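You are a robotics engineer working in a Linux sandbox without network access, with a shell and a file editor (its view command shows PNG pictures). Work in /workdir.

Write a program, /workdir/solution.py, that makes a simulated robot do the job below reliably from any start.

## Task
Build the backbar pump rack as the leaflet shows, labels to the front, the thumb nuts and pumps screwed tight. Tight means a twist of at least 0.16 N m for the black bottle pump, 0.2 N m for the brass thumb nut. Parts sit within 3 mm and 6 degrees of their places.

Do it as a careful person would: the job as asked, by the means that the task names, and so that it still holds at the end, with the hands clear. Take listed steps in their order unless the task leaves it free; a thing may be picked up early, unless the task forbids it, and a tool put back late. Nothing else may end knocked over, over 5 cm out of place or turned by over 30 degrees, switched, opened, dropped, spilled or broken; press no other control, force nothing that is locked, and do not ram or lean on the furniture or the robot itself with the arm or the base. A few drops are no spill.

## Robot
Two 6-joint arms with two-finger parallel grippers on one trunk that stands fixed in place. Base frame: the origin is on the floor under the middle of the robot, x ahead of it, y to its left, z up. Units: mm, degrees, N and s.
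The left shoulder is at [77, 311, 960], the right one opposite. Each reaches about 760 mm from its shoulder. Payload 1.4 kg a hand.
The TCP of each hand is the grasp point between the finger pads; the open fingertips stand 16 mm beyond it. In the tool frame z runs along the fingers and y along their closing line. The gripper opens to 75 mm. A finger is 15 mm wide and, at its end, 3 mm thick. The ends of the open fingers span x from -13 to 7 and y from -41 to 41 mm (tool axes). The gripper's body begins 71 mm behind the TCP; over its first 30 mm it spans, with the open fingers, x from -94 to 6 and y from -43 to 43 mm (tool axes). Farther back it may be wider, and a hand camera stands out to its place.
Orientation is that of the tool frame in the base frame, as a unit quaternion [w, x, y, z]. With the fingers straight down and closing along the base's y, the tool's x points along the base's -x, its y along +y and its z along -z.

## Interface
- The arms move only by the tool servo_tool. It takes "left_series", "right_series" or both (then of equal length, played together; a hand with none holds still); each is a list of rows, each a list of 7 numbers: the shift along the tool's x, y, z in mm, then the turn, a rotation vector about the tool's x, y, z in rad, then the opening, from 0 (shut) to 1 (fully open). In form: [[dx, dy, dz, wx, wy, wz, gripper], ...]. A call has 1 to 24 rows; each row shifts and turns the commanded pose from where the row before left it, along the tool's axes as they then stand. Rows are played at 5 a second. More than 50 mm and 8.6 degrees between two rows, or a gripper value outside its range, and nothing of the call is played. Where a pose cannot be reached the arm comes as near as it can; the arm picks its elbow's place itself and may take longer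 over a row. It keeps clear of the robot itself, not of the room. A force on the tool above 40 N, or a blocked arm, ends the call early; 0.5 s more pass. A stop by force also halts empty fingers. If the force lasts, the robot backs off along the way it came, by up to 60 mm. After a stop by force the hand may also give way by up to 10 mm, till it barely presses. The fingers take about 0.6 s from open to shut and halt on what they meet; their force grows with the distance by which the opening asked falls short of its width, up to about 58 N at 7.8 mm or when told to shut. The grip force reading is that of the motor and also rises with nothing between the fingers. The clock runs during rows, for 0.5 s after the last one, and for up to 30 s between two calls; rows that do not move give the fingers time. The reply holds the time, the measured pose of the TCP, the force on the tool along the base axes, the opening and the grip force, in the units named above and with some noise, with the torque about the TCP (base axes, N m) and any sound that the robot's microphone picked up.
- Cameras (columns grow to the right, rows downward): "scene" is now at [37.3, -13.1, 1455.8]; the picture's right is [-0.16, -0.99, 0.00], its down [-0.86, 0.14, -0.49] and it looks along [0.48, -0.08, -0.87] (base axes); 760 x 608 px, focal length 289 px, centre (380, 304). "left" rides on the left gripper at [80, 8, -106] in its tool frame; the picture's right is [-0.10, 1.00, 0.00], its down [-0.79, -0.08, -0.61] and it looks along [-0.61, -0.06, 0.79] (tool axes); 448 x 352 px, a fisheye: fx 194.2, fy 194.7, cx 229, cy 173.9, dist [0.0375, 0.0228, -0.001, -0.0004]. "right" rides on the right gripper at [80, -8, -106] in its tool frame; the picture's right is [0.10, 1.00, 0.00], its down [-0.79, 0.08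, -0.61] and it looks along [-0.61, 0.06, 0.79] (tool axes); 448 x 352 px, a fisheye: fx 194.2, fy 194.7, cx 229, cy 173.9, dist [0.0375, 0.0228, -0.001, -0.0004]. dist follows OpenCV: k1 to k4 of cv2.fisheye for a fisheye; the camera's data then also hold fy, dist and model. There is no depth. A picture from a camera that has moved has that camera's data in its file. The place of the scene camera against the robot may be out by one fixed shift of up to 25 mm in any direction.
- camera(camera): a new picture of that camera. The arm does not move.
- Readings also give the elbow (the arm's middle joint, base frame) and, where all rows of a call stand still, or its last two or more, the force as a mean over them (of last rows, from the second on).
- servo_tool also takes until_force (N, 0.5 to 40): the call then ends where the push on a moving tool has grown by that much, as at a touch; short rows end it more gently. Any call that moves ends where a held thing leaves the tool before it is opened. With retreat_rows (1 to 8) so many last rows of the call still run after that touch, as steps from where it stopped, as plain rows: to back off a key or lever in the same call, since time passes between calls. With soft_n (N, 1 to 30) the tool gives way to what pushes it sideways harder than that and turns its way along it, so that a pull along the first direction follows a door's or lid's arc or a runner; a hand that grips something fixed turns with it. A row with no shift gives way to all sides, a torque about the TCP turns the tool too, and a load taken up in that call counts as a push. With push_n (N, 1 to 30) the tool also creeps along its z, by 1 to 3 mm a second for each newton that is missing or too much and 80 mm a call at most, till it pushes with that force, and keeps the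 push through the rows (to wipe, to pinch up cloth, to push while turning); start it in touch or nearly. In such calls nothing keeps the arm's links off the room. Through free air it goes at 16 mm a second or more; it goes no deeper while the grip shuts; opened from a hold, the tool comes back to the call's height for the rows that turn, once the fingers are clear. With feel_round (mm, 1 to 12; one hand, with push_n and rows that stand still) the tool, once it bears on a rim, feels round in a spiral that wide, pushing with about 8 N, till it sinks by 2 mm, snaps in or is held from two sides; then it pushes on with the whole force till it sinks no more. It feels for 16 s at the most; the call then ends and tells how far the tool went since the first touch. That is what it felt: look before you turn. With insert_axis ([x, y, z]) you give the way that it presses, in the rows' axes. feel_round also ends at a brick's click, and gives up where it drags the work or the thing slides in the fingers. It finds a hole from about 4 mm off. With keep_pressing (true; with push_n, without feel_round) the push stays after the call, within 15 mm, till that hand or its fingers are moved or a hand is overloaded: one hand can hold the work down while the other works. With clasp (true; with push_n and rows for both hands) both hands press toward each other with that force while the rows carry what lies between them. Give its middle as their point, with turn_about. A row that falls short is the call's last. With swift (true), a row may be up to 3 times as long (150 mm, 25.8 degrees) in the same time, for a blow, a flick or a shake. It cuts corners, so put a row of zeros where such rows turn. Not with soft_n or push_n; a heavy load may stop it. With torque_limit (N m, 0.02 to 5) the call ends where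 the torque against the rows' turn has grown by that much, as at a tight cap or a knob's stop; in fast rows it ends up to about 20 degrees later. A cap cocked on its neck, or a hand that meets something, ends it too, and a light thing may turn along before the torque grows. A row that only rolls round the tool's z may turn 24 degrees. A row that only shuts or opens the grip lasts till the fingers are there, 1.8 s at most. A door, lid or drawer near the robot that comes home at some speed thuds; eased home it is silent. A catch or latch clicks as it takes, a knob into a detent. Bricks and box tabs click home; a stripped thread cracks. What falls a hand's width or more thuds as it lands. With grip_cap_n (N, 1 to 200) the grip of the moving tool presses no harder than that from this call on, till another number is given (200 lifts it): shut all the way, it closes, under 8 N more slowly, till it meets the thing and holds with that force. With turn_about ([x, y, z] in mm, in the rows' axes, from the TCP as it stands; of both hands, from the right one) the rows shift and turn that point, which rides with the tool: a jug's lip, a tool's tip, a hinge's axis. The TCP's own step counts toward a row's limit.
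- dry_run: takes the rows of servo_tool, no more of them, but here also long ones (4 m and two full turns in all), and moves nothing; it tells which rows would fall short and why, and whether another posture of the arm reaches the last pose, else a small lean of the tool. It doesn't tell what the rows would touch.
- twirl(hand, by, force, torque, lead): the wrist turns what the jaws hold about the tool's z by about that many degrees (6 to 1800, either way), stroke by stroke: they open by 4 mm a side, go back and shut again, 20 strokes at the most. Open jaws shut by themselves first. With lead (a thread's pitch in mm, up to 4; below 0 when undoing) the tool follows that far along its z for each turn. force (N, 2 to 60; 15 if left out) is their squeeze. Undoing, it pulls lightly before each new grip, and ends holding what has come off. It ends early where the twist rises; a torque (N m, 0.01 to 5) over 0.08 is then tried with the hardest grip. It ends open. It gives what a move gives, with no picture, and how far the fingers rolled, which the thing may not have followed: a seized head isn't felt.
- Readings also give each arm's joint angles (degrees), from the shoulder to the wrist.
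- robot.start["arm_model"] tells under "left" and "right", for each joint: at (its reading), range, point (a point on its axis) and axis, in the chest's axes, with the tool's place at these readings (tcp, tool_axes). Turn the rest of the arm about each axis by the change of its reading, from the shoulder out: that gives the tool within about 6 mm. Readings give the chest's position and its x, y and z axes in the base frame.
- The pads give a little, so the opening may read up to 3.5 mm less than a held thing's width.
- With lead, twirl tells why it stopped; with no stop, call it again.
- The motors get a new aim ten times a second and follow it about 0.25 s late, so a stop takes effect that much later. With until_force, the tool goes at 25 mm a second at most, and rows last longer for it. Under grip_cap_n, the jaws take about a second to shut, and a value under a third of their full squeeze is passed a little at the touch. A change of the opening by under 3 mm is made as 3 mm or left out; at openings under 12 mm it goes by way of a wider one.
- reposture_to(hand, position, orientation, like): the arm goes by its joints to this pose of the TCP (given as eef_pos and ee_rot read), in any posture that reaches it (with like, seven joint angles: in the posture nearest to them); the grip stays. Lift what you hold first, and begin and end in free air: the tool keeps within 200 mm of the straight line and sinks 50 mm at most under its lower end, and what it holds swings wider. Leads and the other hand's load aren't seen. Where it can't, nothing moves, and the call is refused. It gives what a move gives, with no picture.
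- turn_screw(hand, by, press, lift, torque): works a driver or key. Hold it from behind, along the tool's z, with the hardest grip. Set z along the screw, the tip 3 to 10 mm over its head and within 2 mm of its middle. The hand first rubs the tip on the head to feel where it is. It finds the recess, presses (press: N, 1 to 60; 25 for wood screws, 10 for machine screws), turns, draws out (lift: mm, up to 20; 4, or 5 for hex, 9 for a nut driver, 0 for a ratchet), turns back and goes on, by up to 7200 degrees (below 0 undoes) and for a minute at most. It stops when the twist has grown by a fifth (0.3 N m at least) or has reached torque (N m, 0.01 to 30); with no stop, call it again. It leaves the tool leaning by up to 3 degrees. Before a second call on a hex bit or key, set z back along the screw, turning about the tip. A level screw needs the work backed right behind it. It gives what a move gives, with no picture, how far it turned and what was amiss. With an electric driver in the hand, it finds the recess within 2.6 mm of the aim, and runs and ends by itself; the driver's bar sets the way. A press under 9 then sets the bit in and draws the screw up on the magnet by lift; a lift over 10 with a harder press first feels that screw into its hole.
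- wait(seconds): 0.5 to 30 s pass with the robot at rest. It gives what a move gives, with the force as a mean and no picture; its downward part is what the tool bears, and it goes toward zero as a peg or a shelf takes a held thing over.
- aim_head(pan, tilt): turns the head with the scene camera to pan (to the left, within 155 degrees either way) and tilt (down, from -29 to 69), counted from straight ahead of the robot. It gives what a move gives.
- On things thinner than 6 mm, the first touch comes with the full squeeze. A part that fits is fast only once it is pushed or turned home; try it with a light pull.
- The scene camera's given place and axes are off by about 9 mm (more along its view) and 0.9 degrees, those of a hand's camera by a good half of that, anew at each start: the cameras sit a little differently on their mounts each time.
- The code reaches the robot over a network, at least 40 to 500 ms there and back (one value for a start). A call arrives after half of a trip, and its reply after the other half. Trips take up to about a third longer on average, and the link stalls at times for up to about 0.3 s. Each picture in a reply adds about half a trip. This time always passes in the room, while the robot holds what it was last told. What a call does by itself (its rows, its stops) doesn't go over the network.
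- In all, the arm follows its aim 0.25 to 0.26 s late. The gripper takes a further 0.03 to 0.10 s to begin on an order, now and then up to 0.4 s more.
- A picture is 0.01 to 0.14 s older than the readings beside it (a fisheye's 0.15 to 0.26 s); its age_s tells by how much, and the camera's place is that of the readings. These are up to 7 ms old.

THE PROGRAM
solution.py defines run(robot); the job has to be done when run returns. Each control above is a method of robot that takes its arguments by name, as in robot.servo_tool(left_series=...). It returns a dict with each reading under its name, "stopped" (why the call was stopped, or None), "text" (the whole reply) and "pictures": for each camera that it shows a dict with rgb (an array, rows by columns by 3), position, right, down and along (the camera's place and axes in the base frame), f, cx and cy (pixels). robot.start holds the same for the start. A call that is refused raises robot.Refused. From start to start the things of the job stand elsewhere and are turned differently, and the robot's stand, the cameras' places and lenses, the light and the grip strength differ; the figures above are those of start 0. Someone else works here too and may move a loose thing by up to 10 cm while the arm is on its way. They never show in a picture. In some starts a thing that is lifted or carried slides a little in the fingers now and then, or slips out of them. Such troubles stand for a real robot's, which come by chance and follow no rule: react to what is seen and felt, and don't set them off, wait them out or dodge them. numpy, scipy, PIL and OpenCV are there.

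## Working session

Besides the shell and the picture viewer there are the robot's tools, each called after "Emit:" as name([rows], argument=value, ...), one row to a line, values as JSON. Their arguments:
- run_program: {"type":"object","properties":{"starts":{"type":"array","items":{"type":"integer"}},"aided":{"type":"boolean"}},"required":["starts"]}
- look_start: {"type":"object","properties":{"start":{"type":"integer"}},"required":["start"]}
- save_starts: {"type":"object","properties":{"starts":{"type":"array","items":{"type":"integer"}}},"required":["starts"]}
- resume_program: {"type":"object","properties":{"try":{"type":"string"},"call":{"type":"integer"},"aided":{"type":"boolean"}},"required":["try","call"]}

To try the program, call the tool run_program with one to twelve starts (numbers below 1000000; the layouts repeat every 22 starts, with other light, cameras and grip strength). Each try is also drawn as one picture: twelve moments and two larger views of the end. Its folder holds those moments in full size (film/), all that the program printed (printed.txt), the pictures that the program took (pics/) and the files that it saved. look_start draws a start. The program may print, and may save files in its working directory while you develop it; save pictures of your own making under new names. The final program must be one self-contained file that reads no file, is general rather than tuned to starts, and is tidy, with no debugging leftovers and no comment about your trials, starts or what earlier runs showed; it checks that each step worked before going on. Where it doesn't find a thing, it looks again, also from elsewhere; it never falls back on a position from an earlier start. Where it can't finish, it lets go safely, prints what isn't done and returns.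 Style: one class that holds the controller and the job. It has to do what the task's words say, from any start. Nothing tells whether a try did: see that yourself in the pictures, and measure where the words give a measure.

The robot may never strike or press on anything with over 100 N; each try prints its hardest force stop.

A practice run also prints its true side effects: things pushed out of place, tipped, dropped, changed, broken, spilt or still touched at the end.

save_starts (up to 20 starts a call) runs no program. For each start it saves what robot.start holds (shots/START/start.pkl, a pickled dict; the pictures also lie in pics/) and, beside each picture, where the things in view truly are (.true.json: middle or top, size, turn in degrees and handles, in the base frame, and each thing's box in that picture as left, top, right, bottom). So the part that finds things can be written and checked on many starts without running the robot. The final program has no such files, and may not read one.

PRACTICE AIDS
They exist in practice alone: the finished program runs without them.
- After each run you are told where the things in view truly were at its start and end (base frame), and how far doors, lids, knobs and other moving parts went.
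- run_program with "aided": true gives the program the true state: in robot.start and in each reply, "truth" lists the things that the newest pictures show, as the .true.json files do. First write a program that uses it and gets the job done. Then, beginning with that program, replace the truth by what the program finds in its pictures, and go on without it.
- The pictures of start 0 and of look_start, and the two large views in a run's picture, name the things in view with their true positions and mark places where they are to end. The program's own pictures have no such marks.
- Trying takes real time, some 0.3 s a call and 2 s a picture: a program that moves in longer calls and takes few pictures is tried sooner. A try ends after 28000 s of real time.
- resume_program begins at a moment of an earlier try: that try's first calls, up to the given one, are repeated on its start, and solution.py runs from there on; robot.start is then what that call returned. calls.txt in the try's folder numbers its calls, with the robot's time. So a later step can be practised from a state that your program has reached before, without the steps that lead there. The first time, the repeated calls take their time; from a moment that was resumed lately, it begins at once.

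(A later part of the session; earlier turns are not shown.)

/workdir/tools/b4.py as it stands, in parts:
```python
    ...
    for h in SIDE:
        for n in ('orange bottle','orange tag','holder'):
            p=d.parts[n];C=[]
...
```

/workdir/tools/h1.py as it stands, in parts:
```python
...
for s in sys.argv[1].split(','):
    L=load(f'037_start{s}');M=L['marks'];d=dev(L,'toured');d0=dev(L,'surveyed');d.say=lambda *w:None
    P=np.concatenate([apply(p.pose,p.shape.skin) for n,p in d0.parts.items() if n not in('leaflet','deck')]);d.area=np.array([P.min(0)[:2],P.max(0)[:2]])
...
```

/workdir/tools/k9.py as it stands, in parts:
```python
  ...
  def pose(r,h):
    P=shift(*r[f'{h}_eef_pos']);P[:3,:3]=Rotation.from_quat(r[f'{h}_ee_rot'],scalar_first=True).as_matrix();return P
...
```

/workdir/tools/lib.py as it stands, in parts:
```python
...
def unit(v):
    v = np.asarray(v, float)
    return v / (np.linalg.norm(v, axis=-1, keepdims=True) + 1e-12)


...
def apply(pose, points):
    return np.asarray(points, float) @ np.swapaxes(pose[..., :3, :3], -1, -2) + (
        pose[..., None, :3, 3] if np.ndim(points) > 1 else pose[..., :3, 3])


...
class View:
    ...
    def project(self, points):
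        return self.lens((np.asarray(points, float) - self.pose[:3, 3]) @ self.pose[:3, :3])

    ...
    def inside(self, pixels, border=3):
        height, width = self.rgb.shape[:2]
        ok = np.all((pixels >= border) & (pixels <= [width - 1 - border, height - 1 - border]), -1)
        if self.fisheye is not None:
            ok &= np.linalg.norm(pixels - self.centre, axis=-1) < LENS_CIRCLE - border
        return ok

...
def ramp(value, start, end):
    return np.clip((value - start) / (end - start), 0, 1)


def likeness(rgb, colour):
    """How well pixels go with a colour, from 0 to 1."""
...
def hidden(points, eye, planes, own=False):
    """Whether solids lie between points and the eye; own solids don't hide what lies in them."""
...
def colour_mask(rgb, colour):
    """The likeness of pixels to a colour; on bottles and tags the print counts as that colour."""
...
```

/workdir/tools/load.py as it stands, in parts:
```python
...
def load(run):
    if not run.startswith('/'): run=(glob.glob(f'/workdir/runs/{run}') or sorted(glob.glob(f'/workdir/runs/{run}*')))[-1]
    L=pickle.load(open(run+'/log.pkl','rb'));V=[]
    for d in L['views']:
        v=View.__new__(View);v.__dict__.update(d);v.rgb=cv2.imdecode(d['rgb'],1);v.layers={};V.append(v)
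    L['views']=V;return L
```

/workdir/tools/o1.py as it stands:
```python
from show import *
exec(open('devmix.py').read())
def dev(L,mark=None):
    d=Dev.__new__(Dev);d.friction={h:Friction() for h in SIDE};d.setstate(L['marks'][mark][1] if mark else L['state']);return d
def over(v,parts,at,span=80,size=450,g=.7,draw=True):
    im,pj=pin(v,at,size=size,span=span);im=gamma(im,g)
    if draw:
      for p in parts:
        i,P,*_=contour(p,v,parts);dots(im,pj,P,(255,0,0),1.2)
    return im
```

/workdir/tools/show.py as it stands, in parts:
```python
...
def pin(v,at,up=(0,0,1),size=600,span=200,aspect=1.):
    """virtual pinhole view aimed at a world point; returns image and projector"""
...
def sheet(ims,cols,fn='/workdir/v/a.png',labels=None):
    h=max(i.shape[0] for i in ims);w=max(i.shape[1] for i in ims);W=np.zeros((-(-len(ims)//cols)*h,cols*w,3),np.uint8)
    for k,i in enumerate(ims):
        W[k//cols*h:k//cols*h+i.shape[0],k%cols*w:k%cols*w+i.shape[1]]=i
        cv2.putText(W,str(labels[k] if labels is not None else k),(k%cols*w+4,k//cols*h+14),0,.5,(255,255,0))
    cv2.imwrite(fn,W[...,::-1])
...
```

```bash
cd /workdir/tools; export OMP_NUM_THREADS=1; rm -f ../v/a.png; cat > c7.py <<'E'
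from o1 import *
ims=[];lab=[]
for s in range(4,12):
    L=load(f'037_start{s}');M=L['marks'];d=dev(L,'toured')
    tour=[v for v in L['views'] if M['dropped'][0]<v.call]
    for n,col,span in (('orange bottle','orange',200),('keeper','white',380)):
        if 'seen '+n not in M: continue
        at=apply(d.base['left'],M['seen '+n][2]['truth']['centre'])
        V=sorted([v for v in tour if v.inside(v.project(at),60) and v.project(at)[1]<200],key=lambda v:abs(np.linalg.norm(v.pose[:3,3]-at)-span*1.1))[:1]
        for v in V:
            im=pin(v,at,size=230,span=span)[0];ims+= [im,np.repeat((255*colour_mask(im,col)).astype(np.uint8)[...,None],3,2)];lab+=[f'{s}',col]
sheet(ims,8,labels=lab)
E
python3 c7.py
```

```text
(no output)
```

View /workdir/v/a.png

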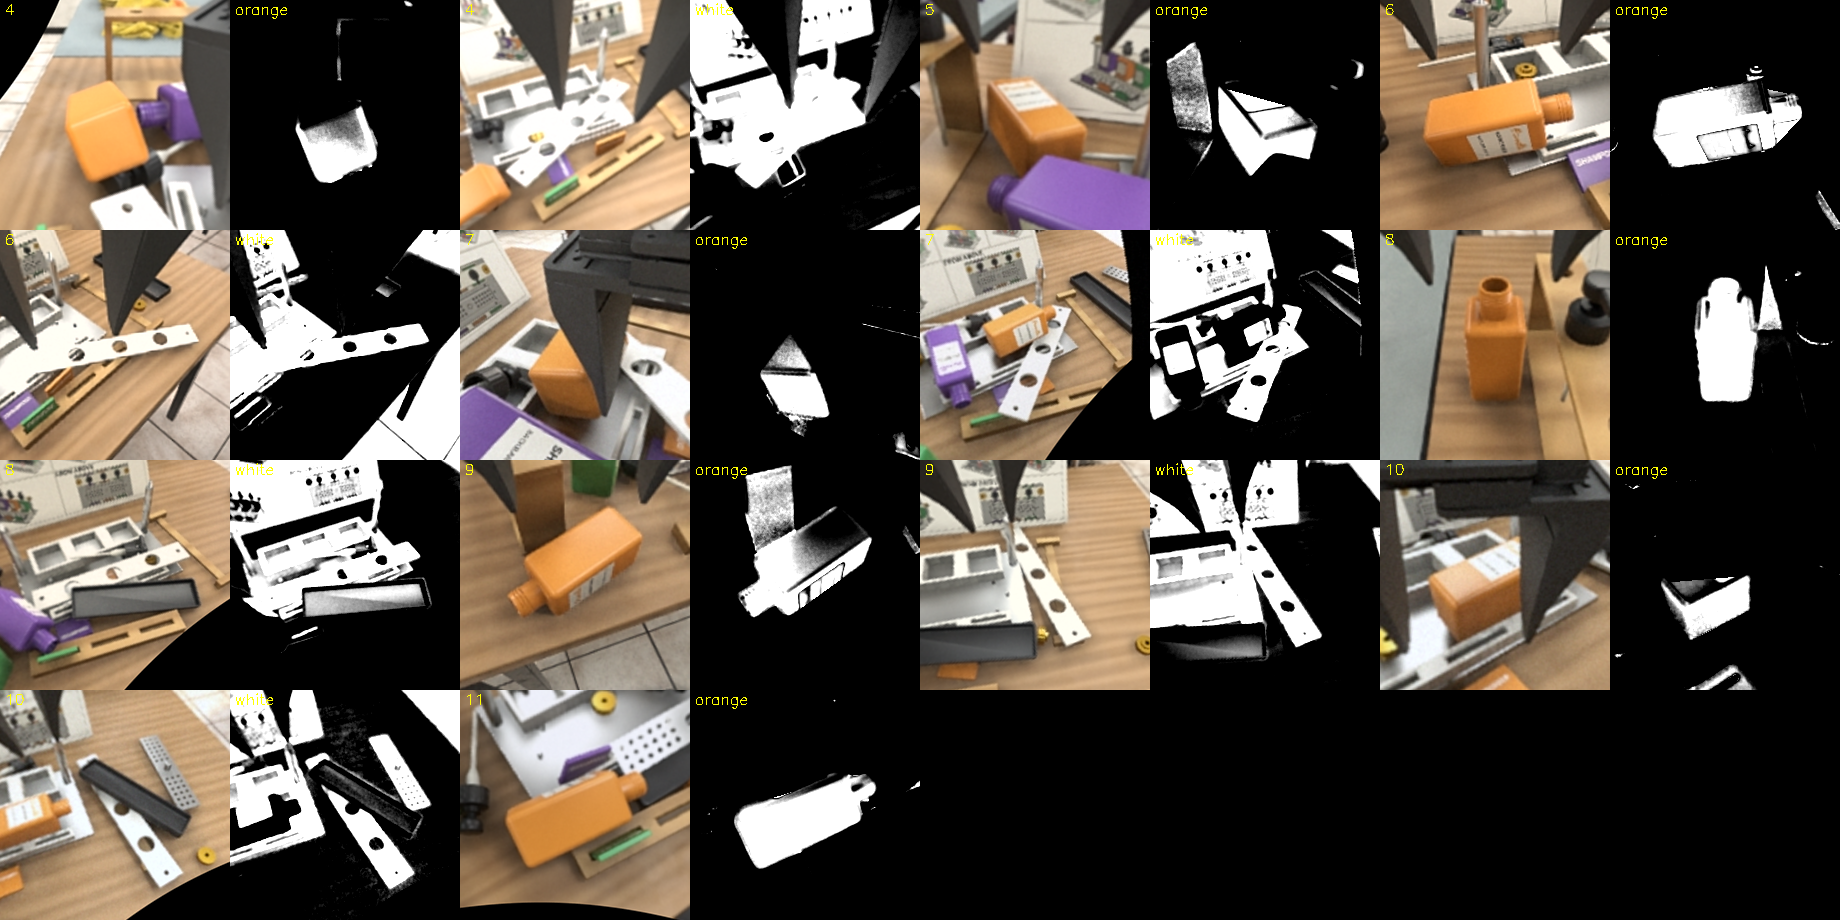

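```bash
cd /workdir/tools; export OMP_NUM_THREADS=1; rm -f ../v/a.png; cat > c7.py <<'E'
from o1 import *
ims=[];lab=[]
for s in range(4,12):
    L=load(f'037_start{s}');M=L['marks'];d=dev(L,'toured')
    tour=[v for v in L['views'] if M['dropped'][0]<v.call]
    at=apply(d.base['left'],M['seen orange bottle'][2]['truth']['centre']);span=230
    V=sorted([v for v in tour if v.inside(v.project(at),60) and v.project(at)[1]<200 and not hidden(at[None],v.pose[:3,3],v.blind)[0]],key=lambda v:-unit(v.pose[:3,3]-at)[2]+np.linalg.norm(v.pose[:3,3]-at)/1000)[:2]
    for v in V:
        im=pin(v,at,size=150,span=span)[0];f=im.astype(np.float32);r,g,b=np.moveaxis(f,-1,0)
        m=np.maximum(likeness(im,'orange'),ramp(r-b,105,135)*ramp(r-g,40,58))
        ims+= [im]+[np.repeat((255*x).clip(0,255).astype(np.uint8)[...,None],3,2) for x in (likeness(im,'orange'),m)];lab+=[f'{s}','old','new']
        print(s,np.median(im[70:80,70:80].reshape(-1,3),0),np.median(im.reshape(-1,3)[likeness(im,'wood').ravel()>.9],0))
sheet(ims,12,labels=lab)
E
python3 c7.py
```

```text
4 [231. 152.  78.] [175. 139.  85.]
4 [255. 186.  91.] [189. 150. 101.]
5 [242.5 224.  207. ] [156. 117.  78.]
5 [247. 241. 234.] [181. 144. 100.]
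6 [226. 146.  73.] [162. 123.  79.]
6 [174. 104.  37.] [148. 111.  72.]
7 [240.5 171.   94. ] [164. 127.  89.]
7 [244. 180. 105.] [182. 144.  95.]
8 [192.5 118.5  58. ] [189. 146.  93.]
8 [143.5  82.   31. ] [168. 130.  87.]
9 [249. 173.  93.] [158. 124.  87.]
9 [242.  161.5  75. ] [162. 128.  86.]
10 [245. 253. 252.] [166. 130.  87.]
10 [246.  250.  242.5] [160. 125.  85.]
11 [213. 140.  65.] [145. 115.  70.]
11 [183.5 117.   53. ] [148. 112.  56.]
```

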